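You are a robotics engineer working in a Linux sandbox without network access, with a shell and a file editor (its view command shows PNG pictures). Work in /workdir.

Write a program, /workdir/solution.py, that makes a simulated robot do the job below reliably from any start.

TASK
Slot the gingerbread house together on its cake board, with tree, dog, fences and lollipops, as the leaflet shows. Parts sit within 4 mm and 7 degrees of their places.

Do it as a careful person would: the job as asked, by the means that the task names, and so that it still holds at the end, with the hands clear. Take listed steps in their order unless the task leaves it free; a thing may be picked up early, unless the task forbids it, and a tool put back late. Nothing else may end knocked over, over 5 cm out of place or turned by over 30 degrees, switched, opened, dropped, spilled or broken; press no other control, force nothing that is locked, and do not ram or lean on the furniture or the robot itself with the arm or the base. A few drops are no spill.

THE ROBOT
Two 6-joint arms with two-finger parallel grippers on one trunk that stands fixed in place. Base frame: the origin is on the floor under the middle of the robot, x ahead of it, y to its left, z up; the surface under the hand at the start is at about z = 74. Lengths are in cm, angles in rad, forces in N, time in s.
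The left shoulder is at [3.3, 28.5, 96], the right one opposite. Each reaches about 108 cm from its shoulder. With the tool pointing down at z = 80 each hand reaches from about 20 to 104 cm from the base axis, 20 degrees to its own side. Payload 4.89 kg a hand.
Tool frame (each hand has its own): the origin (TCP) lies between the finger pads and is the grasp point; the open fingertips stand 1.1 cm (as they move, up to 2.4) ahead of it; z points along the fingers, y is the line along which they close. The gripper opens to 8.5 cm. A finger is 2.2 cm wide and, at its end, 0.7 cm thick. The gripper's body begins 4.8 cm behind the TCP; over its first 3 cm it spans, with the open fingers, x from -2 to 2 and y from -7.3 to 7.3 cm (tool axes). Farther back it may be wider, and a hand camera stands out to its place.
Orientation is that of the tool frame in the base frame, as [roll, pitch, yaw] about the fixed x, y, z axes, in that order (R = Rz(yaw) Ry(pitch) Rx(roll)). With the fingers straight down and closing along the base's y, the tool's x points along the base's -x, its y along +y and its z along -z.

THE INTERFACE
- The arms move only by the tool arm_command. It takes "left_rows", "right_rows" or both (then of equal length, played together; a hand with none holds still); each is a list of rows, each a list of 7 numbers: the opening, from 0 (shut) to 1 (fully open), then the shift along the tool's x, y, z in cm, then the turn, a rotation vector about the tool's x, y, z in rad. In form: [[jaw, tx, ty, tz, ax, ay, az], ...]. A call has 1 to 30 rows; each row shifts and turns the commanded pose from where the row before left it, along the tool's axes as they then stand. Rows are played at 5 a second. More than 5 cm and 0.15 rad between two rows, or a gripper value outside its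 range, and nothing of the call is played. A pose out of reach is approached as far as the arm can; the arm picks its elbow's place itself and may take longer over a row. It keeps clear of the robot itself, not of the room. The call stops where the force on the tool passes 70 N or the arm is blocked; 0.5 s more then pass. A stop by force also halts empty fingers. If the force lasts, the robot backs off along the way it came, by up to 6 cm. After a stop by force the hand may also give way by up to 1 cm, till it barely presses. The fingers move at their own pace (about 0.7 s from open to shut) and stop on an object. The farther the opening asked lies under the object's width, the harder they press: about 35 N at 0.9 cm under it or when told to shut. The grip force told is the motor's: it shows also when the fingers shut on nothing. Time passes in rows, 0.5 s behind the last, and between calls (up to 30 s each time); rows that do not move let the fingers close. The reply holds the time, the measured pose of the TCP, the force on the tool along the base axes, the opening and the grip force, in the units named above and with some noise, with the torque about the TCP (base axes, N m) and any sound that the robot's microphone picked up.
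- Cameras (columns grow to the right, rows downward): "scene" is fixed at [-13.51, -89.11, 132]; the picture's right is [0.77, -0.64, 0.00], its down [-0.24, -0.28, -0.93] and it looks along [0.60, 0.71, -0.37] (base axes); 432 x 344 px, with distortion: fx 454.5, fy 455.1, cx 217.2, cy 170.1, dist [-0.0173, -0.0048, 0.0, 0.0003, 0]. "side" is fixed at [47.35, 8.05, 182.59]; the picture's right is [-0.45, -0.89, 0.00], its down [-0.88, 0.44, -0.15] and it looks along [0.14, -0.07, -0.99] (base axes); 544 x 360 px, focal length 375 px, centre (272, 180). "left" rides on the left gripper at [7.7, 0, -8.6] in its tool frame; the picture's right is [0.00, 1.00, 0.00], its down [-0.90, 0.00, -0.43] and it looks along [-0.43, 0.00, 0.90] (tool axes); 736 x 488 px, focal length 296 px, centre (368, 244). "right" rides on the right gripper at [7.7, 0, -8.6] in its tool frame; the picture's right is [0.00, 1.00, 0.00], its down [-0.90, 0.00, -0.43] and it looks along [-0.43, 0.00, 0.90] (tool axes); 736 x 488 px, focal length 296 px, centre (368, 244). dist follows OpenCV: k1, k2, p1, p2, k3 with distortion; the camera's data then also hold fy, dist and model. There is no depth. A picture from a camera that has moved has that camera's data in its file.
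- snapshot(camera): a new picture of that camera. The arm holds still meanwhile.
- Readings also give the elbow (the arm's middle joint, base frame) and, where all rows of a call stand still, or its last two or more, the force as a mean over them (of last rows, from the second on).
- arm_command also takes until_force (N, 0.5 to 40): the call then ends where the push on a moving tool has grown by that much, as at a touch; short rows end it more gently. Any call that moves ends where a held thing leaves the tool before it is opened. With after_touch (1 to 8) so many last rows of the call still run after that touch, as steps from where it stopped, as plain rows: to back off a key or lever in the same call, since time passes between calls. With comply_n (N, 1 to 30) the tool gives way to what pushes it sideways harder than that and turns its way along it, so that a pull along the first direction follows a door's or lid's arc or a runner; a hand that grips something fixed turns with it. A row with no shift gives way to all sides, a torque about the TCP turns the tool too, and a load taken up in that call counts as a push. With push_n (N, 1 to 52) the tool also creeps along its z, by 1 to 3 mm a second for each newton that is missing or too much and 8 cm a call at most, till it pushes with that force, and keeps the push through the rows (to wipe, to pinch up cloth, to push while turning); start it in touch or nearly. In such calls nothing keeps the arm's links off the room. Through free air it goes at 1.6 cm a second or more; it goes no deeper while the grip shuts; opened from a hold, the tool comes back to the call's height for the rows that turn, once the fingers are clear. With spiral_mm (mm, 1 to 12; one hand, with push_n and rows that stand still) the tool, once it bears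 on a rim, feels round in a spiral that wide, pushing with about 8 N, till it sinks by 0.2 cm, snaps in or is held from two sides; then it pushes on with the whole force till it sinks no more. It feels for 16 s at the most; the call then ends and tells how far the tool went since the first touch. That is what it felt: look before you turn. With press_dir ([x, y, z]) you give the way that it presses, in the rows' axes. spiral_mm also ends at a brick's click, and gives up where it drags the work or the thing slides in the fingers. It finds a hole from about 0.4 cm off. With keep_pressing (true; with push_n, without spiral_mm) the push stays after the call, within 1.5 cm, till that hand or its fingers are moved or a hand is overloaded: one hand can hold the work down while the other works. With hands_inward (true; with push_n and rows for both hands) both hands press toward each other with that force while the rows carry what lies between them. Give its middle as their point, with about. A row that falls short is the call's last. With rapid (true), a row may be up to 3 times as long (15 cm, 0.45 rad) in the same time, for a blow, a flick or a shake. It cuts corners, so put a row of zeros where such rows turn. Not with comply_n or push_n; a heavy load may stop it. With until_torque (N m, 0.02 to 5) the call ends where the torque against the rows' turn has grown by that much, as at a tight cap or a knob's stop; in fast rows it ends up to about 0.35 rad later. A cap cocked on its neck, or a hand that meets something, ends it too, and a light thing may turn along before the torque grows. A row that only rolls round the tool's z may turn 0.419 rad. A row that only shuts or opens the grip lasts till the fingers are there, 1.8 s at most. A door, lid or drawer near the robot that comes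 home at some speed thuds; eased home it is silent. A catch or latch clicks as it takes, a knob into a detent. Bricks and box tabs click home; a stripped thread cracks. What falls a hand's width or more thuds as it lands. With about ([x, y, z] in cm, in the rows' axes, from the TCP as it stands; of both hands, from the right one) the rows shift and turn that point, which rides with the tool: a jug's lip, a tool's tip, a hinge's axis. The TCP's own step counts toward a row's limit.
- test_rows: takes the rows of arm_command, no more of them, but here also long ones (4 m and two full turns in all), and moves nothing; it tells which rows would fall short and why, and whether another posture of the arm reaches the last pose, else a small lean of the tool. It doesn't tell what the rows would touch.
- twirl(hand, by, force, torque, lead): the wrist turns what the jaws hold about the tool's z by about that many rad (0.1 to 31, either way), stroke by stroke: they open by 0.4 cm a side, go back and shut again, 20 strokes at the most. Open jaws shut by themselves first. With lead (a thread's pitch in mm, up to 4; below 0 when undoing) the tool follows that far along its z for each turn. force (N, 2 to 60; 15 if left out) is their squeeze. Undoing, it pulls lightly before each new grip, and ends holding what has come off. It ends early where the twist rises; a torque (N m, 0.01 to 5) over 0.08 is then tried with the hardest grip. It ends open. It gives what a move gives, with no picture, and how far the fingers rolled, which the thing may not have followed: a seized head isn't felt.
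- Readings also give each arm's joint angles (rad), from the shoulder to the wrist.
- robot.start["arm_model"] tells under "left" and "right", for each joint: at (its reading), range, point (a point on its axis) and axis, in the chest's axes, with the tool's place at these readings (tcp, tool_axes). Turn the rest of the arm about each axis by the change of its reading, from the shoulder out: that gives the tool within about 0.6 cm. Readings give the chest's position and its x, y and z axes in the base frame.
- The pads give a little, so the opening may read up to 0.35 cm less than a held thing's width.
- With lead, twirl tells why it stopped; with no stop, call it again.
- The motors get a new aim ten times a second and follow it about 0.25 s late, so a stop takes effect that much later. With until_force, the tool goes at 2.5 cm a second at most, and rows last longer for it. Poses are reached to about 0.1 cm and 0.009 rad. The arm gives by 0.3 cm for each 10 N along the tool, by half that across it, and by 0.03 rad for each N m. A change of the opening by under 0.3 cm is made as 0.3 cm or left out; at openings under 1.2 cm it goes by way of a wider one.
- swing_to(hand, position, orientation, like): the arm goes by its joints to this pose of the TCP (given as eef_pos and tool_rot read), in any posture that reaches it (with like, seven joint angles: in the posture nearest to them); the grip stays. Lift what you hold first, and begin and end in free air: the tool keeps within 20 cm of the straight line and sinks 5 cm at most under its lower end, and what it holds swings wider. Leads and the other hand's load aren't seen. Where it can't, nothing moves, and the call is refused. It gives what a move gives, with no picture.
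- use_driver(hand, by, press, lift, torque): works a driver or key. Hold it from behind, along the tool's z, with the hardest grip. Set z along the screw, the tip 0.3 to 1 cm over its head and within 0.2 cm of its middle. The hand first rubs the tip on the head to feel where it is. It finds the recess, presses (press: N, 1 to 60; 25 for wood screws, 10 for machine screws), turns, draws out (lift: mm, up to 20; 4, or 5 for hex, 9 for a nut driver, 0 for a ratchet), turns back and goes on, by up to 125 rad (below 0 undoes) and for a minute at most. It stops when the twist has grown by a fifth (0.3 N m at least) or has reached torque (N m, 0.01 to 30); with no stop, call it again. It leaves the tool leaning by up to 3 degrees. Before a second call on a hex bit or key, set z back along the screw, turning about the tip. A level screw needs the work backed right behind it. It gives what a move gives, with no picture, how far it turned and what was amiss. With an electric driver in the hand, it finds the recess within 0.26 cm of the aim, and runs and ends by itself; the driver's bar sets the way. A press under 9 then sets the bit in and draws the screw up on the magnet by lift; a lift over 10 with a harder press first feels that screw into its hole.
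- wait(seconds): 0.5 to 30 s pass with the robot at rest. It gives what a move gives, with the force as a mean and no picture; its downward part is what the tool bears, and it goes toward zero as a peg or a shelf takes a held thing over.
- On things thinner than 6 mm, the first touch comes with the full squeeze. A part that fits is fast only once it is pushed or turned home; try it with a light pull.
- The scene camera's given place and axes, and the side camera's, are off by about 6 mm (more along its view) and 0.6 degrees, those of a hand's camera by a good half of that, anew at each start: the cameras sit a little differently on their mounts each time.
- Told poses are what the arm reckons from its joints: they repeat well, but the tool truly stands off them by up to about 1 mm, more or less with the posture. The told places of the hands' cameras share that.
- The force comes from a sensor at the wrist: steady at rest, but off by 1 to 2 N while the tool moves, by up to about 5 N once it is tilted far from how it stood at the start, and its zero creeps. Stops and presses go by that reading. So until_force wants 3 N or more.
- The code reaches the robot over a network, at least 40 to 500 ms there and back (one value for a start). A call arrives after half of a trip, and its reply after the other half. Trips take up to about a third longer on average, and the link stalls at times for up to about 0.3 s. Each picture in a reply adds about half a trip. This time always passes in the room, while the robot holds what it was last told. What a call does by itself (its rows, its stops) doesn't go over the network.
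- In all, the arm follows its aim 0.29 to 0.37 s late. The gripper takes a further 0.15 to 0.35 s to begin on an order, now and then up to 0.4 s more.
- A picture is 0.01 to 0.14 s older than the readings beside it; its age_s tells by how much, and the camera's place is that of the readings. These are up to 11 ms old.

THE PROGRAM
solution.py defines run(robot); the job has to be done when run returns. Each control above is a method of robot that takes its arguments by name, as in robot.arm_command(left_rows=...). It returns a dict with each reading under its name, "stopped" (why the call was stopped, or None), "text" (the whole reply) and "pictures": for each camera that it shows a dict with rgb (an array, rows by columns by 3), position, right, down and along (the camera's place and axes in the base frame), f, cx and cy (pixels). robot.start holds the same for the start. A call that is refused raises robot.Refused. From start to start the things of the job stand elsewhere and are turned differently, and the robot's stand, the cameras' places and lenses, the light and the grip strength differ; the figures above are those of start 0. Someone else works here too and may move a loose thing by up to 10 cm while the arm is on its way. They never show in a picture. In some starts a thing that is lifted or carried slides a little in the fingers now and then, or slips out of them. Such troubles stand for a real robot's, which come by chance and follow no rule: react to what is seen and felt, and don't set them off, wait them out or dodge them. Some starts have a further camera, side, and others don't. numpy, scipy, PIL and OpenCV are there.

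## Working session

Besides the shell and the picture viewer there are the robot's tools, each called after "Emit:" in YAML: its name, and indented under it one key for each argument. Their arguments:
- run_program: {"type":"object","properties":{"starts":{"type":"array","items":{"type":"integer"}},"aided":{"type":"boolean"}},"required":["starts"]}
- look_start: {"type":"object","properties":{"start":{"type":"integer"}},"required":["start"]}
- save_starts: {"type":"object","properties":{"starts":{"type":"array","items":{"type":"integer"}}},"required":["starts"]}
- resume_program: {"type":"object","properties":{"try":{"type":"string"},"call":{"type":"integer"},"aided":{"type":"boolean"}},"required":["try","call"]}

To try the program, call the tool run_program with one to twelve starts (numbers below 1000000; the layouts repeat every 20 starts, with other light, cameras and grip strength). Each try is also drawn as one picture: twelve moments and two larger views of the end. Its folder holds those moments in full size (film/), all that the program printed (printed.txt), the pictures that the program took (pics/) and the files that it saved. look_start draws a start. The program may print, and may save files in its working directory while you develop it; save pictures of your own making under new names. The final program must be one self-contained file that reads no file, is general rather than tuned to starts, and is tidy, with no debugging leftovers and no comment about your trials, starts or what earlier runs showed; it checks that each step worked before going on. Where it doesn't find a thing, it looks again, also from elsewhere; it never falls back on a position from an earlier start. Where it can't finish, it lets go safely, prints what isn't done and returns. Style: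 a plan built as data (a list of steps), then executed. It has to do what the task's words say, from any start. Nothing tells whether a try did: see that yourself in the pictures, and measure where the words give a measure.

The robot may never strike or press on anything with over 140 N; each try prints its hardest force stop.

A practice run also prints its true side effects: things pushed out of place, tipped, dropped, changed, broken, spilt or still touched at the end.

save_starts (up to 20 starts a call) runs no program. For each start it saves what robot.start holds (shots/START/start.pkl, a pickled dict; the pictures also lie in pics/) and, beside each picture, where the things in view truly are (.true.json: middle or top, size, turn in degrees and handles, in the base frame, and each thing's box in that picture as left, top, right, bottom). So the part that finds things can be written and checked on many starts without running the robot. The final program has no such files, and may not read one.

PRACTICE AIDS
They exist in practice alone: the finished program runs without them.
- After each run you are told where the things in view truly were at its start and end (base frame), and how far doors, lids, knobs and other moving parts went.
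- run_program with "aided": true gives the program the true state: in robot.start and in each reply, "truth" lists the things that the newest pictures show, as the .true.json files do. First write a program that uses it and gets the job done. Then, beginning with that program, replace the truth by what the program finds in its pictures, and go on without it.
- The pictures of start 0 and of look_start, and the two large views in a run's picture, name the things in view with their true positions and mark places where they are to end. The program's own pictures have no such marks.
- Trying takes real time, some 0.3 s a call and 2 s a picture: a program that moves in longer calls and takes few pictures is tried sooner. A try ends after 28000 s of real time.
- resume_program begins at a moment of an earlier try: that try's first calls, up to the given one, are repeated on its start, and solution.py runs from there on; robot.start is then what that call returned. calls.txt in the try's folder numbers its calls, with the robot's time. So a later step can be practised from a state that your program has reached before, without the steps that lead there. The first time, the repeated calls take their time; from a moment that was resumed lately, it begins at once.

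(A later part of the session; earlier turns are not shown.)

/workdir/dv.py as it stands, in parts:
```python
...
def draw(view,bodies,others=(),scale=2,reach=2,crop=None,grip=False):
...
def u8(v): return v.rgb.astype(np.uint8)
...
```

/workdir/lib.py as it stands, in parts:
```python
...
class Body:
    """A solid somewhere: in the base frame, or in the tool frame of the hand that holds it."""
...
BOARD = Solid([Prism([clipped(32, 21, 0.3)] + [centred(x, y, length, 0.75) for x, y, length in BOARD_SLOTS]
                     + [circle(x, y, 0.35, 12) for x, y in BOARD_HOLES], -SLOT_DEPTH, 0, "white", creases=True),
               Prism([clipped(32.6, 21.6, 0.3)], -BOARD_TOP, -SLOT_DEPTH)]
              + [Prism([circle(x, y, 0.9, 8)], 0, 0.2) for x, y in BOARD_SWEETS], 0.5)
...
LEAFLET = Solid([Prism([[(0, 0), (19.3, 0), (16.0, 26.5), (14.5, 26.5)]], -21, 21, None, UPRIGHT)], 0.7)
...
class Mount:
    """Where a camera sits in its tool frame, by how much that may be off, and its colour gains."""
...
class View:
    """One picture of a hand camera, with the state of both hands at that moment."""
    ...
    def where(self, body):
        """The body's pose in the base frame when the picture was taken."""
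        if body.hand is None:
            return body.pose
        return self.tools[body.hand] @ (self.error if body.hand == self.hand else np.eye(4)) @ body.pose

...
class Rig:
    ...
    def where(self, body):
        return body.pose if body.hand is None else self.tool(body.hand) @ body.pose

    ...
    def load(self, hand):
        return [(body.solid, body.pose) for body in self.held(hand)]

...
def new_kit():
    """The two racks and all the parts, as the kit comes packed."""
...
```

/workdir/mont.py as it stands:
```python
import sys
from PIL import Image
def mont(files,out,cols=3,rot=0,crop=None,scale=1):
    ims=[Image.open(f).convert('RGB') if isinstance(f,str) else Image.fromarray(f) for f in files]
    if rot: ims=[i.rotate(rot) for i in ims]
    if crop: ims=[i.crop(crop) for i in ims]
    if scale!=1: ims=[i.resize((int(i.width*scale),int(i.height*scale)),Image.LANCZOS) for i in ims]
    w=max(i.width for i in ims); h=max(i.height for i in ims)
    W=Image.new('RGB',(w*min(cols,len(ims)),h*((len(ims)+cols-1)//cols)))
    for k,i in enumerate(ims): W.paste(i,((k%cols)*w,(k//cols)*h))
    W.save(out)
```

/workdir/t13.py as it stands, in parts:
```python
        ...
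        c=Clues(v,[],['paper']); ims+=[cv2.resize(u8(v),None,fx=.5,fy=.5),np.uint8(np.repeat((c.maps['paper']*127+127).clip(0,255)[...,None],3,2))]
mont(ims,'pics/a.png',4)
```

View /workdir/runs/013_start0/film.png

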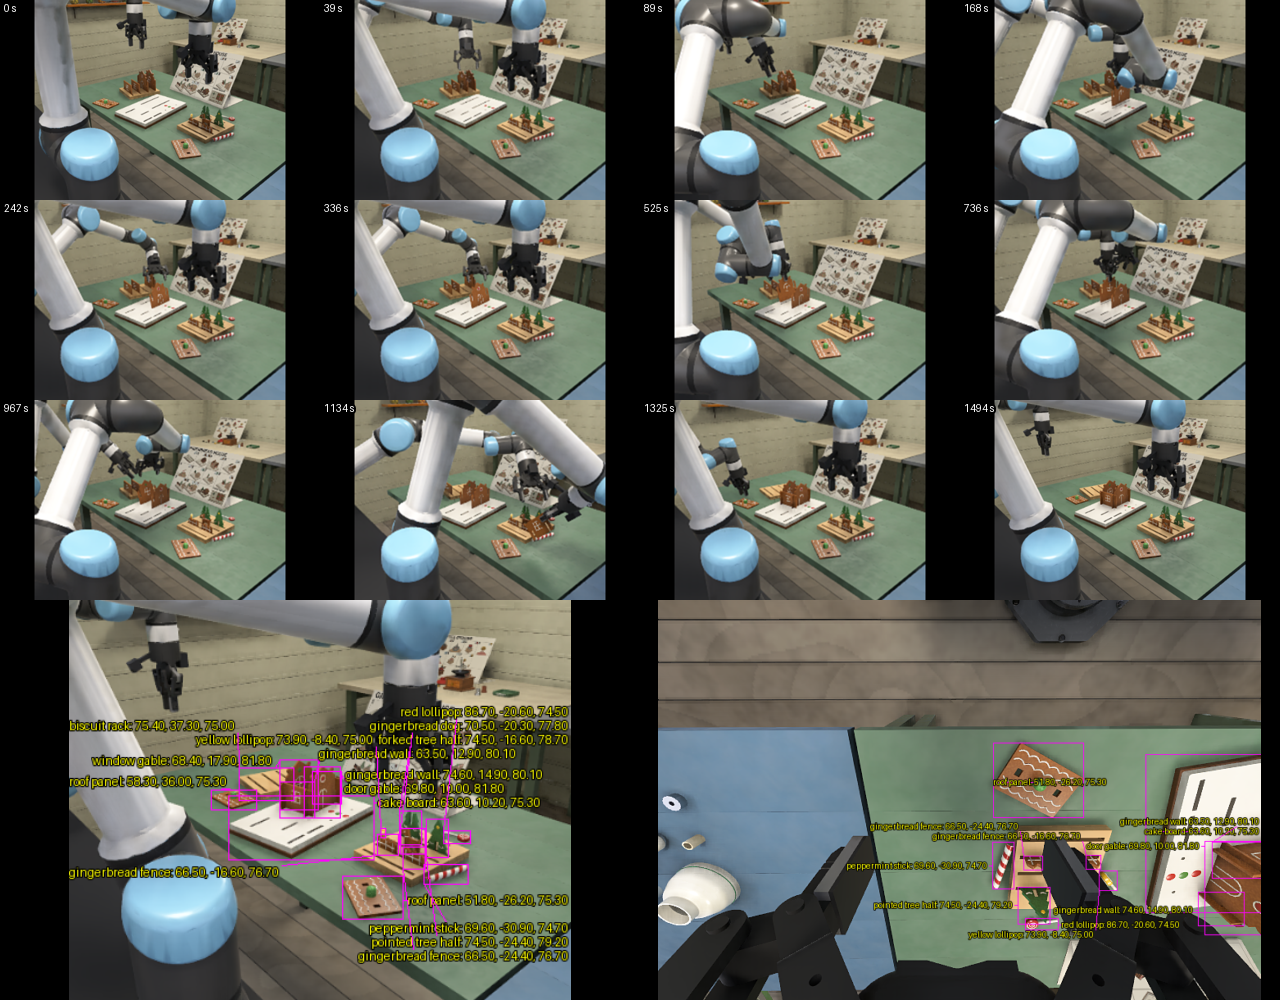

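```bash
cd /workdir && sed -i 's/left joints allow a turn about the tool.s z of: \[[^]]*\]//; s/right joints allow a turn about the tool.s z of: \[[^]]*\]//' runs/013_start0/trace.txt; awk -F'[][]' '$2>118' runs/013_start0/trace.txt | grep -v "fit [0-9]\|cake board\|has_moved\|-> False$\|stances\|until_force': 6" | cut -c1-250 | head -190
```

```text
[120]  is_seated door gable
[120]   fit [39, 40, 41] door gable 320/414=0.77 [-0.06 0.14 -0.08][ 6. -0.1 0.7]
[120]   -> False vs truth [ 0.09 -0.54 -0.05] tilt 5
[122]  is_seated door gable
[122]   fit [39, 40, 41, 42] door gable 451/588=0.77 [-0.06 0.14 -0.06][ 6. -0.1 0.7]
[122]   -> False vs truth [ 0.09 -0.54 -0.05] tilt 5
[122]  recover
[122]  locate door gable
[126]   fit [43, 44] door gable 238/286=0.83 [-0.11 0.06 -0.05][ 5.8 -0.1 -0.5]
[126]   -> [69.91 10.68 81.66] vs truth [ 0.11  0.08 -0.14] tilt 5
[126]   -> r/5:w0.7:0.1+0.0 r/0:w0.7:0.0+0.0
[129]   fit [45] door gable 40/133=0.30 [-0.01 0.17 0.01][1.4 0. 0.6]
[129]   -> True
[129]  recover
[129]  locate door gable
[133]   fit [46, 47] door gable 205/275=0.75 [0.03 0.1 0.02][ 7. -0.  1.7]
[133]   -> [69.76 11.36 81.56] vs truth [ 0.06  0.06 -0.14] tilt 13
[133]   -> l/12:w0.7:0.1+0.0 l/0:w0.7:0.0+0.0
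[136]   fit [48] door gable 87/101=0.86 [-0.08 0.  0.01][-0.5 0.2 -0.9]
[136]  grasp door gable left
[138]   cmd left {'until_force': 5} pos [69.5  12.56 87.19] F [0.3 0.4 0.7] w 1.86 |  | 
[139]   -> width 0.49 [0.9 0.1 0.8]
[140]   -> l:w0.7:0.0+0.0 l/0:w0.7:0.0+0.0
[146]  gauge door gable
[146]   fit [49, 50, 51] door gable 356/450=0.79 [-0.09 -0.26 -0.01][-1.6 0.2 0. ]
[146]   -> vs truth [-0.01  0.09 -0.16] tilt 0
[146]  push_home
[149]   cmd left {'until_force': 4} pos [69.84 10.18 88.85] F [0.3 0.2 0.5] w 0.49 | stopped in row 4 (left hand): the force on the tool changed  | 
[150]   cmd left {'push_n': 10} pos [69.84 10.17 88.84] F [-1.8  0.6 10.5] w 0.49 |  | 
[151]   cmd left {'push_n': 10, 'spiral_mm': 3} pos [69.74 10.42 87.4 ] F [ 0.7  0.5 -0.2] w 0.49 | stopped in row 6 (left hand): it sank and bears again, or is |  the left tool went since the first touch: [-0.1, 0.25, -1.42] stopped in row 6 (left h
[151]   -> [ 0.44 -0.21 -0.09][ 0. -1.8 -0.3]
[157]  is_seated door gable
[157]   fit [52, 53] door gable 230/281=0.82 [ 0.03 -0.02 -0.07][ 0.6 -0.1 -0.7]
[157]   -> True vs truth [ 0.14  0.1  -0.05] tilt 0
[157] carry_out window gable t=384 cpu=55
[157]  locate window gable
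[161]    fit [54, 55] house rack 264/288=0.92 [-0.04 -0.02 0. ][ 0. -0. -0.]
[161]   fit [54, 55] house rack 264/288=0.92 [-0.04 -0.02 0. ][ 0. -0. -0.]
[161]   fit [54, 55] window gable 271/321=0.84 [0.09 0.01 0.02][-0.2 -0.2 0.7]
[161]   -> [82.92 36.25 81.01] vs truth [ 0.02  0.05 -0.09] tilt 0
[161]   -> l/0:w0.7:0.1+0.0 l/0:w0.7:0.0+0.0
[163]   fit [56] window gable 94/103=0.91 [-0.04 -0.05 0.05][-0.2 0.3 -0.2]
[163]  grasp window gable left
[165]   cmd left {'until_force': 5} pos [82.9  36.3  86.71] F [0.4 0.3 0.3] w 1.86 |  | 
[166]   -> width 0.42 [ 0.4 -0.1  0.7]
[167]   -> l:w0.7:0.0+0.0 l/0:w0.7:0.0+0.0
[173]  gauge window gable
[173]   fit [57, 58, 59] window gable 291/399=0.73 [-0.1 -0.17 0.01][-1.  0.4 1.2]
[173]   fit [57, 58, 59] window gable 293/398=0.74 [-0.1 -0.17 0.8 ][-1.  0.4 1.2]
[173]   fit [57, 58, 59] window gable 291/399=0.73 [-0.89 -0.18 0.01][-1.1 0.4 1.1]
[173]   fit [57, 58, 59] window gable 291/399=0.73 [ 0.71 -0.18 0.01][-1.1 0.3 1.1]
[173]   fit [57, 58, 59] window gable 299/400=0.75 [-2.38 -0.15 0.27][-0.8 12.4 1.3]
[173]   fit [57, 58, 59] window gable 302/400=0.76 [-2.21 -0.15 1.05][-0.8 12.4 1.3]
[173]   -> vs truth [ 0.07  0.05 -0.08] tilt 1
[173]  push_home
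[176]   cmd left {'until_force': 4} pos [68.5  18.05 88.83] F [ 0.3 -0.1  1.2] w 0.42 | stopped in row 4 (left hand): the force on the tool changed  | 
[177]   cmd left {'push_n': 10} pos [68.47 18.03 88.82] F [-2.4  0.7  8.7] w 0.42 |  | 
[178]   cmd left {'push_n': 10, 'spiral_mm': 3} pos [68.46 18.08 87.42] F [ 0.3 -0.1  1.2] w 0.42 | stopped in row 6 (left hand): it sank and bears again, or is |  the left tool went since the first touch: [-0.02, 0.03, -1.38] stopped in row 6 (left 
[178]   -> [ 0.11 -0.02 -0.04][ 0.1 -0.5 0.8]
[184]  is_seated window gable
[184]   fit [60, 61] window gable 30/236=0.13 [ 0.11 -0.64 0.18][-1.6 -1.4 -0.6]
[184]   -> False vs truth [ 0.36 -1.5   0.15] tilt 16
[186]  is_seated window gable
[186]   fit [60, 61, 62] window gable 42/374=0.11 [-0.11 -0.52 -0.05][ 0.7 1.6 -0.7]
[186]   -> False vs truth [ 0.38 -1.51  0.15] tilt 16
[188]  is_seated window gable
[188]   fit [60, 61, 62, 63] window gable 90/537=0.17 [ 0.06 -0.47 -0.12][ 1.5 0.1 -0.3]
[188]   -> False vs truth [ 0.38 -1.52  0.14] tilt 16
[188]  recover
[188]  locate window gable
[192]   fit [64, 65] window gable 33/243=0.14 [ 0.15 -0.57 0.1 ][ 1. -2. -1.]
[192]   hunt window gable
[202]     fit [66, 67, 68, 69] garden rack 322/384=0.84 [-0.01 -0.02 -0. ][0. 0. 0.]
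[202]     fit [66, 67, 68, 69] house rack 708/844=0.84 [ 0.02 0.06 -0.02][-0. 0. 0.]
[202]    find_part window gable
[202]     fit [66, 67, 68, 69] window gable 140/619=0.23 [-0.09 -0.21 0.87][-4.6 5.2 -3.8]
[202]     fit [66, 67, 68, 69] window gable 469/544=0.86 [-0.67 -0.03 0.11][-1.4 8.4 2.4]
[202]     fit [66, 67, 68, 69] window gable 467/544=0.86 [0.16 0.2 0.01][-0.1 0.1 2.6]
[202]     fit [66, 67, 68, 69] window gable 467/544=0.86 [ 0.53 -0.07 -0.33][-1.4 -3.9 3.5]
[202]     fit [66, 67, 68, 69] window gable 90/627=0.14 [-0.08 0.41 0.21][-1.2 -3.6 -2.6]
[202]     fit [66, 67, 68, 69] window gable 468/544=0.86 [ 2.1 -0.09 -0.48][ -2. -13.9  0.4]
[202]     -> True vs truth [ 0.07  0.02 -0.28] tilt 16
[206]   fit [70, 71] window gable 187/269=0.70 [ 0.01 -0.08 0.12][-1. -0. -2.]
[206]   -> [68.17 19.52 81.44] vs truth [ 0.07  0.02 -0.16] tilt 16
[206]   -> l/15:w0.7:0.1+0.0 l/0:w0.7:0.0+0.0
[208]   fit [72] window gable 88/100=0.88 [-0.06 -0.  -0.05][ 0.1 -0.2 1.4]
[208]  grasp window gable left
[210]   cmd left {'until_force': 5} pos [67.99 20.95 86.93] F [ 0.5 -0.2  0.4] w 1.94 |  | 
[211]   -> width 0.42 [0.4 0.1 0.6]
[212]   -> l:w0.7:0.0+0.0 l/0:w0.7:0.0+0.0
[218]  gauge window gable
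[218]   fit [73, 74, 75] window gable 313/401=0.78 [ 0.17 -0.19 0.12][-1.3 -0.8 1. ]
[218]   -> vs truth [ 0.06  0.01 -0.09] tilt 0
[218]  push_home
[225]   cmd left {'until_force': 4} pos [68.55 18.1  88.72] F [-0.2  0.5  0.8] w 0.42 | stopped in row 4 (left hand): the force on the tool changed  | 
[226]   cmd left {'push_n': 10} pos [68.51 18.1  88.68] F [-1.8  0.7  8.9] w 0.42 |  | 
[227]   cmd left {'push_n': 10, 'spiral_mm': 3} pos [68.52 18.   88.05] F [0.4 0.6 0.9] w 0.42 | stopped in row 6 (left hand): it sank and bears again, or is |  the left tool went since the first touch: [0.02, -0.09, -0.64] stopped in row 6 (left han
[228]   cmd left {'push_n': 10} pos [68.48 18.01 88.02] F [-4.3  0.1  8.7] w 0.42 |  | 
[229]   cmd left {'push_n': 10, 'spiral_mm': 3} pos [68.21 17.94 87.99] F [3.2 1.9 7.9] w 0.42 |  |  the left tool went since the first touch: [-0.25, -0.06, -0.04]
[230]   cmd left {'push_n': 18} pos [68.24 17.91 87.96] F [ 1.4  1.6 16.3] w 0.42 |  | 
[231]   TROUBLE the window gable doesn't go home
[231]  recover
[232]   -> l:w0.7:0.0+0.0 l/1:w0.7:0.0+0.0
[238]  gauge window gable
[238]   fit [76, 77, 78] window gable 310/416=0.75 [-0.68 -0.04 0.05][-0.2 4. -0.1]
[238]   fit [76, 77, 78] window gable 310/416=0.75 [-0.67 -0.06 0.84][-0.2 4. -0.1]
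[238]   fit [76, 77, 78] window gable 310/416=0.75 [-1.48 -0.02 0.06][-0.2 4. -0.1]
[238]   fit [76, 77, 78] window gable 309/415=0.74 [ 0.12 -0.05 0.04][-0.2 4. -0.1]
[238]   fit [76, 77, 78] window gable 151/410=0.37 [-2.23 0.08 0.07][ 0.4 10.5 0.1]
[238]   fit [76, 77, 78] window gable 192/405=0.47 [-2.57 0.06 1. ][ 0.4 14.5 -0.1]
[238]   fit [76, 77, 78] window gable 98/407=0.24 [-1.33 -0.08 -0.38][-0.4 11.1 0.9]
[238]   fit [76, 77, 78] window gable 287/412=0.70 [-2.13 -0.05 0.25][-0.2 15.4 0.2]
[238]   fit [76, 77, 78] window gable 306/415=0.74 [ 1.58 -0.07 0.14][-0.3 -7.9 -0.4]
[238]   fit [76, 77, 78] window gable 310/415=0.75 [ 1.43 -0.09 0.92][-0.3 -7.9 -0.4]
[238]   fit [76, 77, 78] window gable 307/415=0.74 [ 0.8 -0.05 -0.01][-0.3 -7.9 -0.4]
[238]   fit [76, 77, 78] window gable 122/410=0.30 [ 0.42 -0.11 0.01][-0.6 -8.5 -0.8]
[238]   fit [76, 77, 78] window gable 70/412=0.17 [-0.94 0.09 -0.05][ 0.4 -0. -0. ]
[238]   fit [76, 77, 78] window gable 62/411=0.15 [-0.63 0.1  0.4 ][ 0.5 1.7 -0.2]
[238]   fit [76, 77, 78] window gable 43/395=0.11 [-1.13 0.03 -0.21][0.1 5.1 0.3]
[238]   fit [76, 77, 78] window gable 71/418=0.17 [-0.73 0.14 -0.25][ 0.6 3.3 -0.2]
[238]   fit [76, 77, 78] window gable 61/436=0.14 [ 0.15 -0.05 0.06][-0.2 0.8 -1.3]
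[238]   fit [76, 77, 78] window gable 55/428=0.13 [-0.57 -0.08 0.23][-0.2 2.7 -0.9]
[238]   fit [76, 77, 78] window gable 89/408=0.22 [ 1.71 -0.16 -0.59][-0.7 -6.7 -0.3]
[238]   fit [76, 77, 78] window gable 60/410=0.15 [ 1.38 -0.06 -0.21][-0.1 -7.7 -1.4]
[238]   -> vs truth [ 0.06  0.04 -0.1 ] tilt 4
[238]   -> l:w0.7:0.0+0.0 l/3:w0.7:0.0+0.0
[245]  gauge window gable
[245]   fit [79, 80, 81] window gable 264/397=0.66 [ 0.03 -0.03 0.05][-0.3 -0. -0.5]
[245]   fit [79, 80, 81] window gable 265/399=0.66 [-0.01 -0.06 0.84][-0.3 -0. -0.5]
[245]   fit [79, 80, 81] window gable 264/397=0.66 [-0.77 -0.01 0. ][-0.3 -0. -0.5]
[245]   fit [79, 80, 81] window gable 265/398=0.67 [ 0.83 -0.04 0.09][-0.3 -0. -0.5]
[245]   fit [79, 80, 81] window gable 268/399=0.67 [-2.22 -0.02 0.23][-0.2 11.9 -0.1]
[245]   fit [79, 80, 81] window gable 272/399=0.68 [-2.11 -0.08 0.99][-0.3 11.8 -0.2]
[245]   fit [79, 80, 81] window gable 119/421=0.28 [-0.95 -0.1 -0.2 ][-0.6 9.6 1.2]
[245]   fit [79, 80, 81] window gable 265/400=0.66 [-1.43 -0.03 0.11][-0.2 11.9 -0.1]
[245]   fit [79, 80, 81] window gable 263/398=0.66 [ 2.28 -0.07 0.31][ -0.4 -12.  -0.9]
[245]   fit [79, 80, 81] window gable 262/401=0.65 [ 2.06 -0.06 1.04][ -0.2 -11.8 -0.2]
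[245]   fit [79, 80, 81] window gable 266/398=0.67 [ 1.51 -0.05 0.1 ][ -0.4 -12.  -0.8]
[245]   fit [79, 80, 81] window gable 122/391=0.31 [ 1.1 -0.05 0.1 ][ -0.3 -12.  -0.9]
[245]   fit [79, 80, 81] window gable 47/427=0.11 [-0.27 0.  -0.01][-0.1 0.1 0.4]
[245]   fit [79, 80, 81] window gable 45/410=0.11 [-0.52 -0.01 0.37][0.1 2.6 0.2]
[245]   fit [79, 80, 81] window gable 55/397=0.14 [-1.53 0.12 -0.23][0.5 6.5 1. ]
[245]   fit [79, 80, 81] window gable 61/412=0.15 [-0.36 0.04 -0.17][0.1 1.6 0.1]
[245]   fit [79, 80, 81] window gable 64/396=0.16 [ 0.51 -0.01 -0.14][-0.1 -4. -1.2]
[245]   fit [79, 80, 81] window gable 58/372=0.16 [ 0.62 -0.06 0.06][-0.1 -5.4 -1.2]
[245]   fit [79, 80, 81] window gable 76/363=0.21 [ 2.12 -0.2 -0.47][-0.9 -9.9 -0.4]
[245]   fit [79, 80, 81] window gable 61/396=0.15 [ 0.98 -0.07 0.28][-0.2 -3.1 -1.2]
[245]   -> vs truth [ 0.07  0.06 -0.05] tilt 1
[245]  push_home
[252]   cmd left {'until_force': 4} pos [68.71 18.15 88.66] F [0.5 0.2 0.9] w 0.42 | stopped in row 4 (left hand): the force on the tool changed  | 
[253]   cmd left {'push_n': 10} pos [68.71 18.14 88.65] F [-0.6  0.5  6.5] w 0.42 |  | 
[254]   cmd left {'push_n': 10, 'spiral_mm': 3} pos [68.76 18.23 87.34] F [ 0.3  0.7 -0.1] w 0.42 | stopped in row 6 (left hand): it sank and bears again, or is |  the left tool went since the first touch: [0.06, 0.09, -1.31] stopped in row 6 (left h
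[254]   -> [ 0.64 -0.13 0.08][-0.4 -3.3 -0.1]
[260]  is_seated window gable
[260]   fit [82, 83] window gable 25/230=0.11 [-0.04 -0.55 -0.06][-1.9 -1.3 -0.2]
[260]   -> False vs truth [ 0.26 -1.63  0.15] tilt 17
[263]  is_seated window gable
[263]   fit [82, 83, 84] window gable 33/364=0.09 [-0.08 -0.53 -0.5 ][-2.9 -0.3 -0.4]
[263]   -> False vs truth [ 0.26 -1.63  0.15] tilt 17
[265]  is_seated window gable
[265]   fit [82, 83, 84, 85] window gable 74/530=0.14 [-0.06 -0.52 -0.01][-0.8 0.3 0.6]
[265]   -> False vs truth [ 0.26 -1.64  0.15] tilt 17
[265]  recover
[265]  locate window gable
[271]   fit [86, 87] window gable 28/241=0.12 [-0.  -0.5 -0.12][ 0.7 -1.6 -0.9]
[271]   hunt window gable
[281]     fit [88, 89, 90, 91] garden rack 320/389=0.82 [-0.02 -0.02 0. ][0. 0. 0.]
[281]     fit [88, 89, 90, 91] house rack 710/845=0.84 [ 0.01 0.07 -0.02][-0. 0. 0.]
[281]    find_part window gable
[281]     fit [88, 89, 90, 91] window gable 112/455=0.25 [-1.21 1.43 0.55][ 6.1 6.5 -7. ]
[281]     fit [88, 89, 90, 91] window gable 99/588=0.17 [0.46 0.34 0.46][-0.4 0.4 0.5]
[281]     fit [88, 89, 90, 91] window gable 473/543=0.87 [ 0.66 -0.06 -0.43][ 0.1 -4.6 2.7]
[281]     fit [88, 89, 90, 91] window gable 117/633=0.18 [ 0.51 0.45 -0.04][ 3.6 -0.7 -8.8]
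[281]     fit [88, 89, 90, 91] window gable 116/642=0.18 [0.18 0.95 0.51][ 6.7 -3.3 -3.7]
[281]     fit [88, 89, 90, 91] window gable 473/540=0.88 [ 2.54 -0.18 -0.25][ -1.6 -16.  1.5]
[281]     -> True vs truth [ 0.02 -0.06 -0.28] tilt 17
[285]   fit [92, 93] window gable 177/244=0.73 [ 0.06 -0.12 0.14][ 0.2 -0.4 -1.8]
[285]   -> [68.15 19.45 81.49] vs truth [ 0.05 -0.15 -0.11] tilt 17
[285]   -> l/16:w0.7:0.1+0.0 l/0:w0.7:0.0+0.0
[287]   fit [94] window gable 74/111=0.67 [ 0.02 0.19 -0.04][0.6 0.2 2. ]
[287]  grasp window gable left
[289]   cmd left {'until_force': 5} pos [67.8  21.06 86.91] F [0.1 0.6 1. ] w 1.94 |  | 
[290]   -> width 0.42 [0.8 1.5 1. ]
[291]   -> l:w0.7:0.0+0.0 l/0:w0.7:0.0+0.0
[297]  gauge window gable
[297]   fit [95, 96, 97] window gable 291/400=0.73 [0.02 0.2 0.08][1.3 0.1 1.2]
[297]   fit [95, 96, 97] window gable 294/399=0.74 [0.02 0.2 0.88][1.3 0.1 1.2]
[297]   fit [95, 96, 97] window gable 298/405=0.74 [0.81 0.21 0.08][1.3 0.1 1.1]
[297]   fit [95, 96, 97] window gable 296/399=0.74 [-0.78 0.21 0.08][1.3 0.2 1.2]
[297]   fit [95, 96, 97] window gable 291/398=0.73 [2.29 0.2 0.33][ 1.2 -11.8  1.3]
```

```bash
cd /workdir && awk -F'[][]' '$2>297' runs/013_start0/trace.txt | grep -v "fit [0-9]\|cake board\|has_moved\|-> False$\|stances\|until_force': 6\|is_seated" | awk '/gauge/{n=0} /fit/{n++; if(n>2) next} {print}' | cut -c1-200 | head -130; grep -i -c "crack\|snap\|sound\|heard" runs/013_start0/trace.txt; grep -i "crack\|snap \|sound\|heard" runs/013_start0/trace.txt runs/013_start0/calls.txt | head
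```

```text
[304]   cmd left {'until_force': 4} pos [68.28 18.1  87.37] F [0.2 1.3 1. ] w 0.42 | stopped in row 8 (left hand): the force on the tool changed  | 
[304]   -> [ 0.02 0.08 -0.02][-0.1 -0.2 -0.1]
[310]   fit [98, 99] window gable 25/234=0.11 [-0.04 0.54 0.07][ 1.  1. -0.4]
[310]   -> False vs truth [ 0.33 -1.6   0.15] tilt 17
[312]   fit [98, 99, 100] window gable 42/375=0.11 [0.06 0.52 0.06][ 2.  0. -0.4]
[312]   -> False vs truth [ 0.34 -1.62  0.15] tilt 17
[314]   -> False vs truth [ 0.34 -1.63  0.14] tilt 17
[314]  recover
[314]  locate window gable
[320]   hunt window gable
[330]    find_part window gable
[330]     -> True vs truth [ 0.11 -0.04 -0.31] tilt 17
[334]   -> [68.   19.39 81.49] vs truth [ 0.   -0.21 -0.11] tilt 17
[334]   -> l/17:w0.7:0.2+0.0 l/0:w0.7:0.0+0.0
[337]  grasp window gable left
[339]   cmd left {'until_force': 5} pos [67.76 21.   86.97] F [0.6 0.6 1. ] w 1.86 |  | 
[340]   -> width 0.46 [0.9 2.  1.1]
[341]   -> l:w0.7:0.0+0.0 l/0:w0.7:0.0+0.0
[347]  gauge window gable
[347]   fit [111, 112, 113] window gable 304/397=0.77 [-0.03 -0.2  0.07][-1.3 -0.3 1.1]
[347]   -> vs truth [ 0.06  0.1  -0.1 ] tilt 0
[347]  push_home
[354]   cmd left {'until_force': 4} pos [68.24 18.02 88.77] F [-0.1  0.4  0.9] w 0.42 | stopped in row 4 (left hand): the force on the tool changed  | 
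[355]   cmd left {'push_n': 10} pos [68.22 18.   88.76] F [-2.4  0.5  9.4] w 0.42 |  | 
[356]   cmd left {'push_n': 10, 'spiral_mm': 3} pos [68.28 18.28 87.35] F [-0.5  0.5  1.8] w 0.42 | stopped in row 6 (left hand): it sank and bears again, or is |  the left tool went since the first t
[356]   -> [ 0.12 -0.11 -0.06][ 0.7 -1. -0.4]
[362]   fit [114, 115] window gable 30/239=0.13 [ 0.07 -0.7  0.14][-2.4 -1.7 -0. ]
[362]   -> False vs truth [ 0.33 -1.53  0.15] tilt 17
[364]   -> False vs truth [ 0.34 -1.54  0.15] tilt 17
[366]   -> False vs truth [ 0.34 -1.56  0.15] tilt 17
[366]  recover
[366]  locate window gable
[372]   hunt window gable
[382]    find_part window gable
[382]     -> True vs truth [ 0.09  0.05 -0.3 ] tilt 17
[386]   -> [68.05 19.52 81.45] vs truth [ 0.05  0.02 -0.15] tilt 17
[386]   -> l/16:w0.7:0.1+0.0 l/0:w0.7:0.0+0.0
[387]  recover
[387]  locate window gable
[391]   -> [68.05 19.49 81.47] vs truth [ 0.05 -0.01 -0.13] tilt 17
[391]   -> l/15:w0.7:0.1+0.0 l/0:w0.7:0.0+0.0
[394]  grasp window gable left
[396]   cmd left {'until_force': 5} pos [67.85 21.04 86.97] F [0.6 0.2 0.7] w 1.82 |  | 
[397]   -> width 0.42 [0.4 0.3 0.8]
[398]   -> l:w0.7:0.0+0.0 l/0:w0.7:0.0+0.0
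[404]  gauge window gable
[404]   fit [129, 130, 131] window gable 287/398=0.72 [ 0.14 -0.16 0.07][-1.1 -0.4 1.1]
[404]   fit [129, 130, 131] window gable 291/398=0.73 [ 0.13 -0.17 0.86][-1.1 -0.4 1.2]
[404]   -> vs truth [ 0.04  0.09 -0.11] tilt 0
[404]  push_home
[409]   cmd left {'until_force': 4} pos [68.4  18.   88.81] F [0.1 0.7 0.6] w 0.42 | stopped in row 3 (left hand): the force on the tool changed  | 
[410]   cmd left {'push_n': 10} pos [68.39 17.94 88.75] F [-3.   1.1 10.5] w 0.42 |  | 
[411]   cmd left {'push_n': 10, 'spiral_mm': 3} pos [68.38 18.21 87.37] F [0.6 1.2 1.3] w 0.42 | stopped in row 6 (left hand): it sank and bears again, or is |  the left tool went since the first touc
[411]   -> [ 0.17 -0.07 -0.03][ 0.7 -0.8 -0. ]
[417]   -> False vs truth [ 0.04  0.05 -0.05] tilt 0
[419]   -> True vs truth [ 0.05  0.06 -0.05] tilt 0
[419] carry_out wall t=1032 cpu=102
[419]  locate wall
[423]   -> [73.1  38.14 77.76] vs truth [ 0.    0.04 -0.24] tilt 0
[423]   -> l/0:w0.7:0.1+0.0 l/0:w0.7:0.1+0.0
[425]  grasp wall left
[427]   cmd left {'until_force': 5} pos [73.13 38.17 81.17] F [0.1 0.5 0.9] w 1.86 |  | 
[428]   -> width 0.49 [0.  0.6 0.8]
[429]   -> l:w0.7:0.0+0.0 l/0:w0.7:0.1+0.0
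[435]  gauge wall
[435]   fit [138, 139, 140] wall 117/309=0.38 [ 0.03 -0.14 0.23][-1.6 -0.1 0.3]
[435]   fit [138, 139, 140] wall 118/308=0.38 [ 0.03 -0.14 1.02][-1.7 -0.1 0.3]
[435]   -> vs truth [ 0.04  0.1  -0.  ] tilt 0
[435]   -> l:w0.7:0.0+0.0 r:w0.7:2.5+0.0 l/0:w0.7:0.1+0.0
[435]  hand_over wall
[443]   gauge wall
[443]    fit [141, 142, 143] wall 194/330=0.59 [-0.18 0.19 0.15][1.4 0.4 0.3]
[443]    fit [141, 142, 143] wall 147/321=0.46 [-0.15 0.  0.89][0.2 0.1 0.2]
[443]    -> vs truth [-0.    0.16  0.02] tilt 45
[444]   grasp wall right
[446]    cmd right {'until_force': 5} pos [ 59.18 -39.29  91.31] F [-0.8 -2.1  0.5] w 1.86 |  | 
[447]    -> width 0.46 [-1.5 -1.4  0.7]
[451]   -> r:w0.7:0.0+0.0 l/0:w0.7:0.1+0.0
[451]  hand_over wall
[457]   gauge wall
[457]    fit [144, 145, 146] wall 233/378=0.62 [ 0.06 -0.16 -0.3 ][-2.4 -0. -0.3]
[457]    fit [144, 145, 146] wall 235/378=0.62 [ 0.86 -0.16 -0.3 ][-2.5 -0. -0.3]
[457]    -> vs truth [-0.09 -0.04 -0.08] tilt 45
[459]   grasp wall left
[461]    cmd left {'until_force': 5} pos [ 59.14 -33.59  87.55] F [0.6 1.  1.1] w 1.98 |  | 
[462]    -> width 0.42 [0.  0.7 0.6]
[465]   -> l:w0.7:0.0+0.0 l/0:w0.7:0.1+0.0
[472]  gauge wall
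[472]   fit [147, 148, 149] wall 268/358=0.75 [-0.03 -0.2  0.14][-2.6 -0.4 -0.1]
[472]   fit [147, 148, 149] wall 269/359=0.75 [-0.03 -0.21 0.93][-2.7 -0.4 -0.1]
[472]   -> vs truth [ 0.06  0.07 -0.06] tilt 0
[472]   -> l:w0.7:0.0+0.0 l/3:w0.7:0.1+0.0
[478]  gauge wall
[478]   fit [150, 151, 152] wall 189/272=0.69 [ 0. -0. 0.][-0. 0. -0.]
[478]   fit [150, 151, 152] wall 192/281=0.68 [ 0.01 -0.06 0.8 ][-0. 0. 0.]
[478]   -> vs truth [ 0.08  0.03 -0.01] tilt 4
[478]  push_home
[485]   cmd left {'until_force': 4} pos [74.77 15.02 83.33] F [-0.8  1.5  0.8] w 0.42 | stopped in row 30 (left hand): the force on the tool changed | 
[485]   -> [ 0.01 -0.09 -0.03][-0. -0.1 0.3]
[491]   -> False vs truth [-0.05  0.04 -0.04] tilt 4
[493]   -> True vs truth [-0.04  0.06 -0.04] tilt 4
[493] carry_out wall t=1226 cpu=119
[493]  locate wall
[497]   -> [68.1  38.76 77.76] vs truth [ 0.1   0.06 -0.24] tilt 0
[497]   -> l/0:w0.7:0.1+0.0 l/0:w0.7:0.1+0.0
[499]  grasp wall left
[501]   cmd left {'until_force': 5} pos [68.15 38.7  81.19] F [-0.2  1.1  0.8] w 1.86 |  | 
[502]   -> width 0.57 [-0.3  0.8  0.3]
[503]   -> l:w0.7:0.0+0.0 l/0:w0.7:0.1+0.0
[511]  gauge wall
[511]   fit [159, 160, 161] wall 165/230=0.72 [ 0.02 -0.12 -0.34][-1.  0.  0.6]
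[511]   fit [159, 160, 161] wall 166/230=0.72 [ 0.03 -0.12 0.46][-1. -0.  0.6]
[511]   -> vs truth [ 0.11  0.03 -0.05] tilt 0
[513]  push_home
[516]   cmd left {'until_force': 4} pos [63.64 12.97 83.79] F [-0.2  0.8  1.8] w 0.57 |  | 
[517]   cmd left {'until_force': 4} pos [63.64 12.97 83.79] F [-0.4  0.9  1.6] w 0.57 |  | 
[517]   -> [-0.03 -0.09 -0.03][ 0.1 -0.2 0.1]
[523]   -> True vs truth [ 0.01  0.12 -0.04] tilt 0
[523] carry_out roof panel t=1304 cpu=125
[523]  locate roof panel
[527]   -> [50.45 34.98 75.29] vs truth [ 0.05  0.08 -0.01] tilt 0
[527]   -> l/15:w2.0:0.5+0.0 l/20:w2.0:0.6+0.0
[530]  grasp roof panel left
[532]   cmd left {'until_force': 5} pos [50.5  35.   77.42] F [ 0.2  1.3 -0.2] w 3.23 |  | 
[533]   -> width 1.71 [-0.1  0.8 -0.2]
[534]   -> l:w2.0:0.0+0.0 l/20:w2.0:0.6+0.0
[540]  gauge roof panel
[540]   fit [167, 168, 169] roof panel 81/250=0.32 [-0.03 -0.01 0.06][-0.3 -0. -0. ]
[540]   fit [167, 168, 169] roof panel 60/242=0.25 [-0.32 -0.15 0.51][-4.2 5.7 -2.5]
[540]   TROUBLE the roof panel can't be made out in the fingers
0
```

```bash
cd /workdir && cat >> dv.py <<'EOF'
def replay(run):
    """views of a new-style devrun log; v.bodies are the bodies as believed at that time"""
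    from PIL import Image
    d=glob.glob(f'/workdir/runs/{run}')[0]; L=pickle.load(open(d+'/log.pkl','rb')); M={}
    racks,parts=new_kit(); solids=[BOARD,LEAFLET]+[b.solid for b in racks+parts]
    files=sorted([f for f in glob.glob(d+'/pics/*.png') if 'scene' not in f and 'side' not in f],key=lambda f:(int(f.split('/')[-1].split('_')[0]),f))
    for l in L: M[l['hand']]=Mount(l['mount'].copy(),.15,l['gains']); M[l['hand']].nom=l['nominal']
    class Lazy:
        def __len__(s): return len(L)
        def __getitem__(s,k):
            if not isinstance(k,int): return [s[i] for i in (range(len(L))[k] if isinstance(k,slice) else k)]
            l=L[k]; h=l['hand']; assert h in files[k]
            v=View(h,dict(rgb=np.array(Image.open(files[k]).convert('RGB')),f=l['f'],cx=368,cy=244),l['tools'],l['openings'],M[h]); v.log=l; v.number=k
            v.all={i:Body(solids[i],p,n,hd) for i,n,p,hd,known in l['bodies']}; v.bodies=[v.all[i] for i,n,p,hd,known in l['bodies'] if known]
            return v
    return Lazy(),M
EOF
python3 - <<'EOF'
from dv import *
V,M=replay('013_start0')
mont([u8(V[k]) for k in (26,27,32,60,61,62)],'pics/a.png',2)
EOF
```

```text
(no output)
```

View /workdir/pics/a.png

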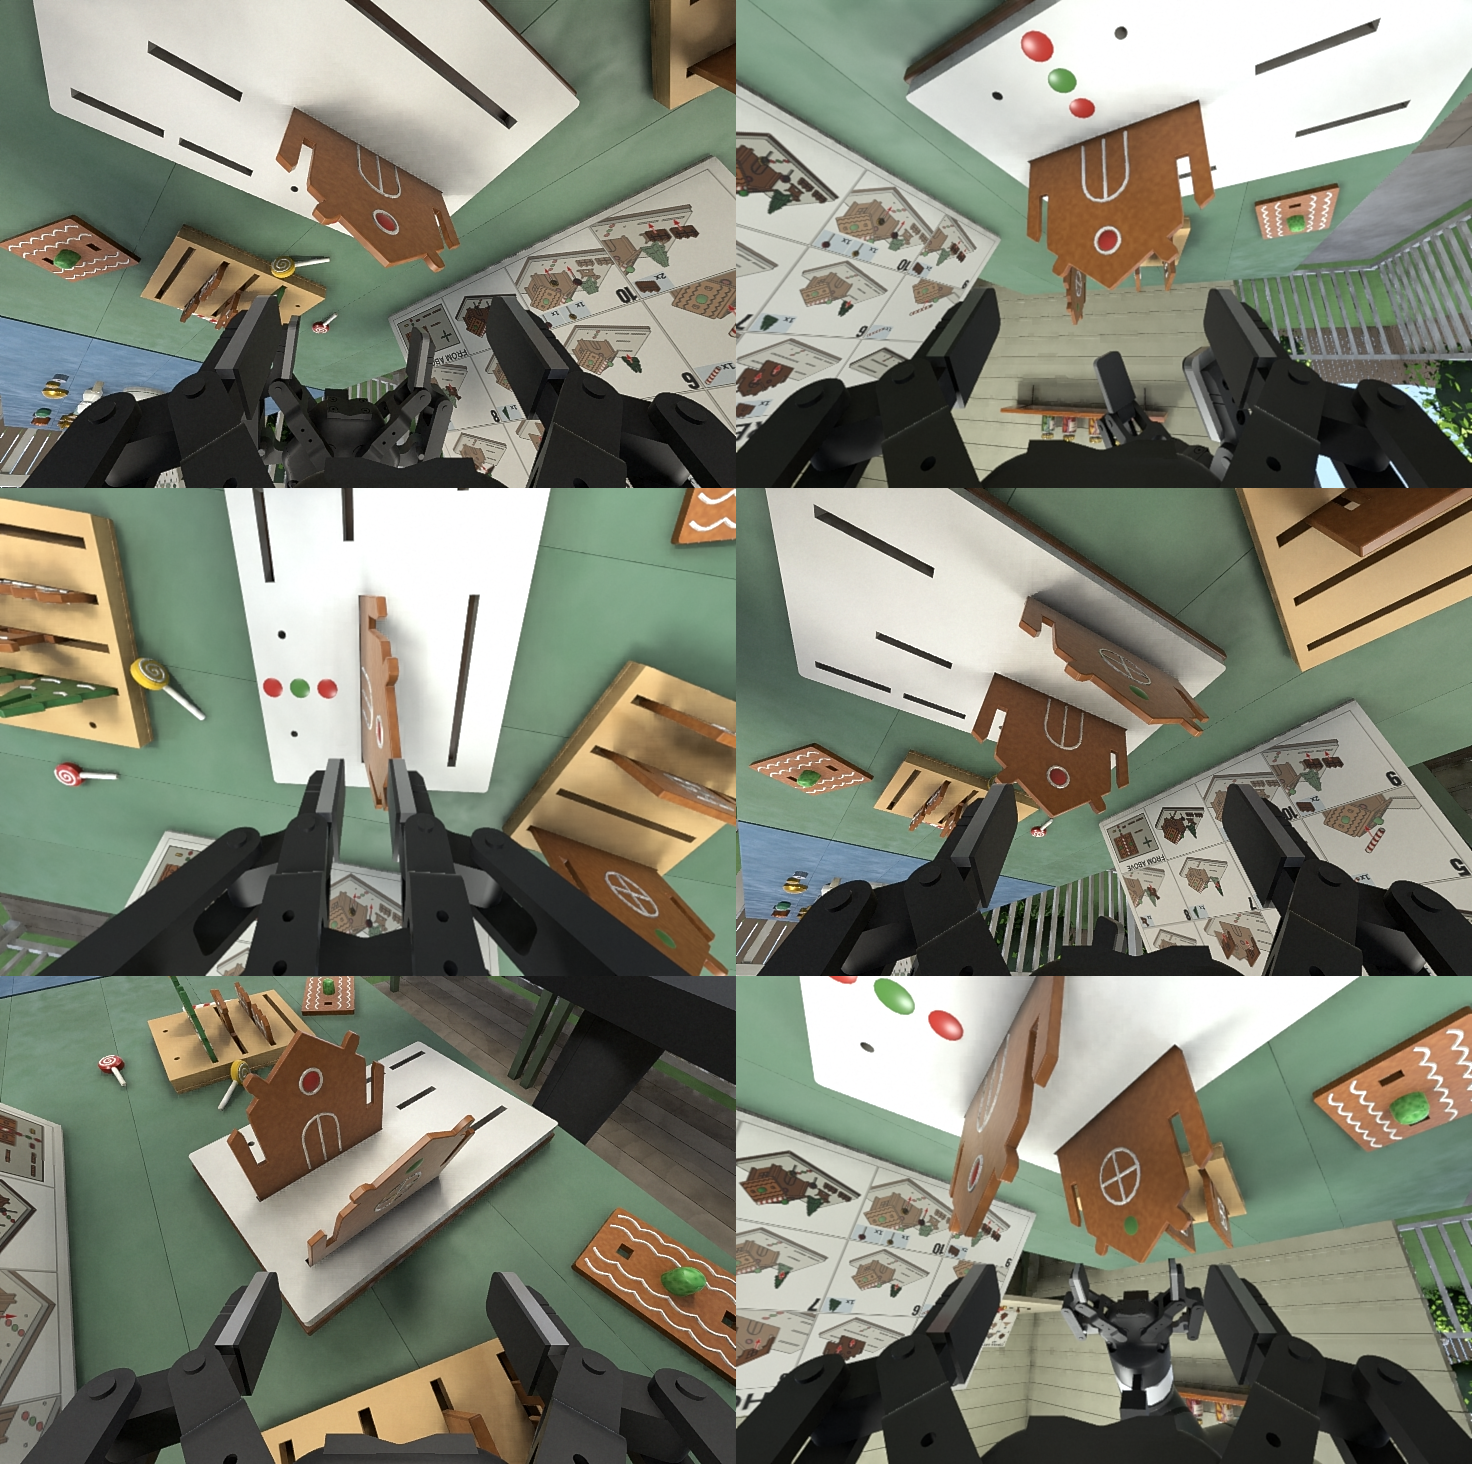

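```bash
cd /workdir && awk -F'[][]' '$2>540' runs/013_start0/trace.txt | grep -v "fit \|has_moved\|-> False$\|stances\|TROUBLE\|recover\|gauge" | cut -c1-200 | tail -12; python3 - <<'EOF'
from dv import *
V,M=replay('013_start0')
ims=[]
for k in (167,168,169,138,139,140):
    v=V[k]; b=[b for b in v.bodies if b.hand]; ims.append(draw(v,b,v.bodies,1))
    print(k,v.hand,[(t['name'],t['centre'],t['tilt'],t['yaw']) for t in v.log['truth'] if 'roof' in t['name']],v.where(b[0])[:3,3])
mont(ims,'pics/a.png',2)
EOF
```

```text
[541]   -> l:w2.0:0.0+0.0 l/20:w2.0:0.6+0.0
[548]   -> l:w2.0:0.0+0.0 l/20:w2.0:0.6+0.0
[555]   -> l:w2.0:0.0+0.0 l/20:w2.0:0.6+0.0
[562]   -> l:w2.0:0.0+0.0 l/20:w2.0:0.6+0.0
[569]   -> l:w2.0:0.0+0.0 l/20:w2.0:0.6+0.0
[576]   -> l:w2.0:0.0+0.0 l/20:w2.0:0.6+0.0
[583]   -> l:w2.0:0.0+0.0 l/20:w2.0:0.6+0.0
[592] cmd left {'until_force': 4} pos [59.02 36.   77.31] F [0.1 1.4 1.1] w 1.67 | stopped in row 25 (left hand): the force on the tool changed | 
[597] end cpu 152.32186188
167 right [('roof panel', [74.5, 14.9, 88.8], 35, -170.0), ('roof panel', [51.8, -26.2, 75.3], 0, 152.0)] [73.804 14.819 87.647]
168 right [('roof panel', [74.5, 15.0, 88.8], 35, -170.0), ('roof panel', [51.8, -26.2, 75.3], 0, 152.0)] [73.804 14.829 87.637]
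169 left [('roof panel', [74.5, 15.0, 88.8], 35, -170.0), ('roof panel', [51.8, -26.2, 75.3], 0, 152.0)] [73.865 14.835 87.602]
138 right [('roof panel', [50.4, 34.9, 75.3], 0, -167.0), ('roof panel', [51.8, -26.2, 75.3], 0, 152.0)] [74.58  14.954 85.875]
139 right [('roof panel', [50.4, 34.9, 75.3], 0, -167.0), ('roof panel', [51.8, -26.2, 75.3], 0, 152.0)] [74.579 14.961 85.875]
140 left [('roof panel', [50.4, 34.9, 75.3], 0, -167.0), ('roof panel', [51.8, -26.2, 75.3], 0, 152.0)] [74.578 14.972 85.877]
```

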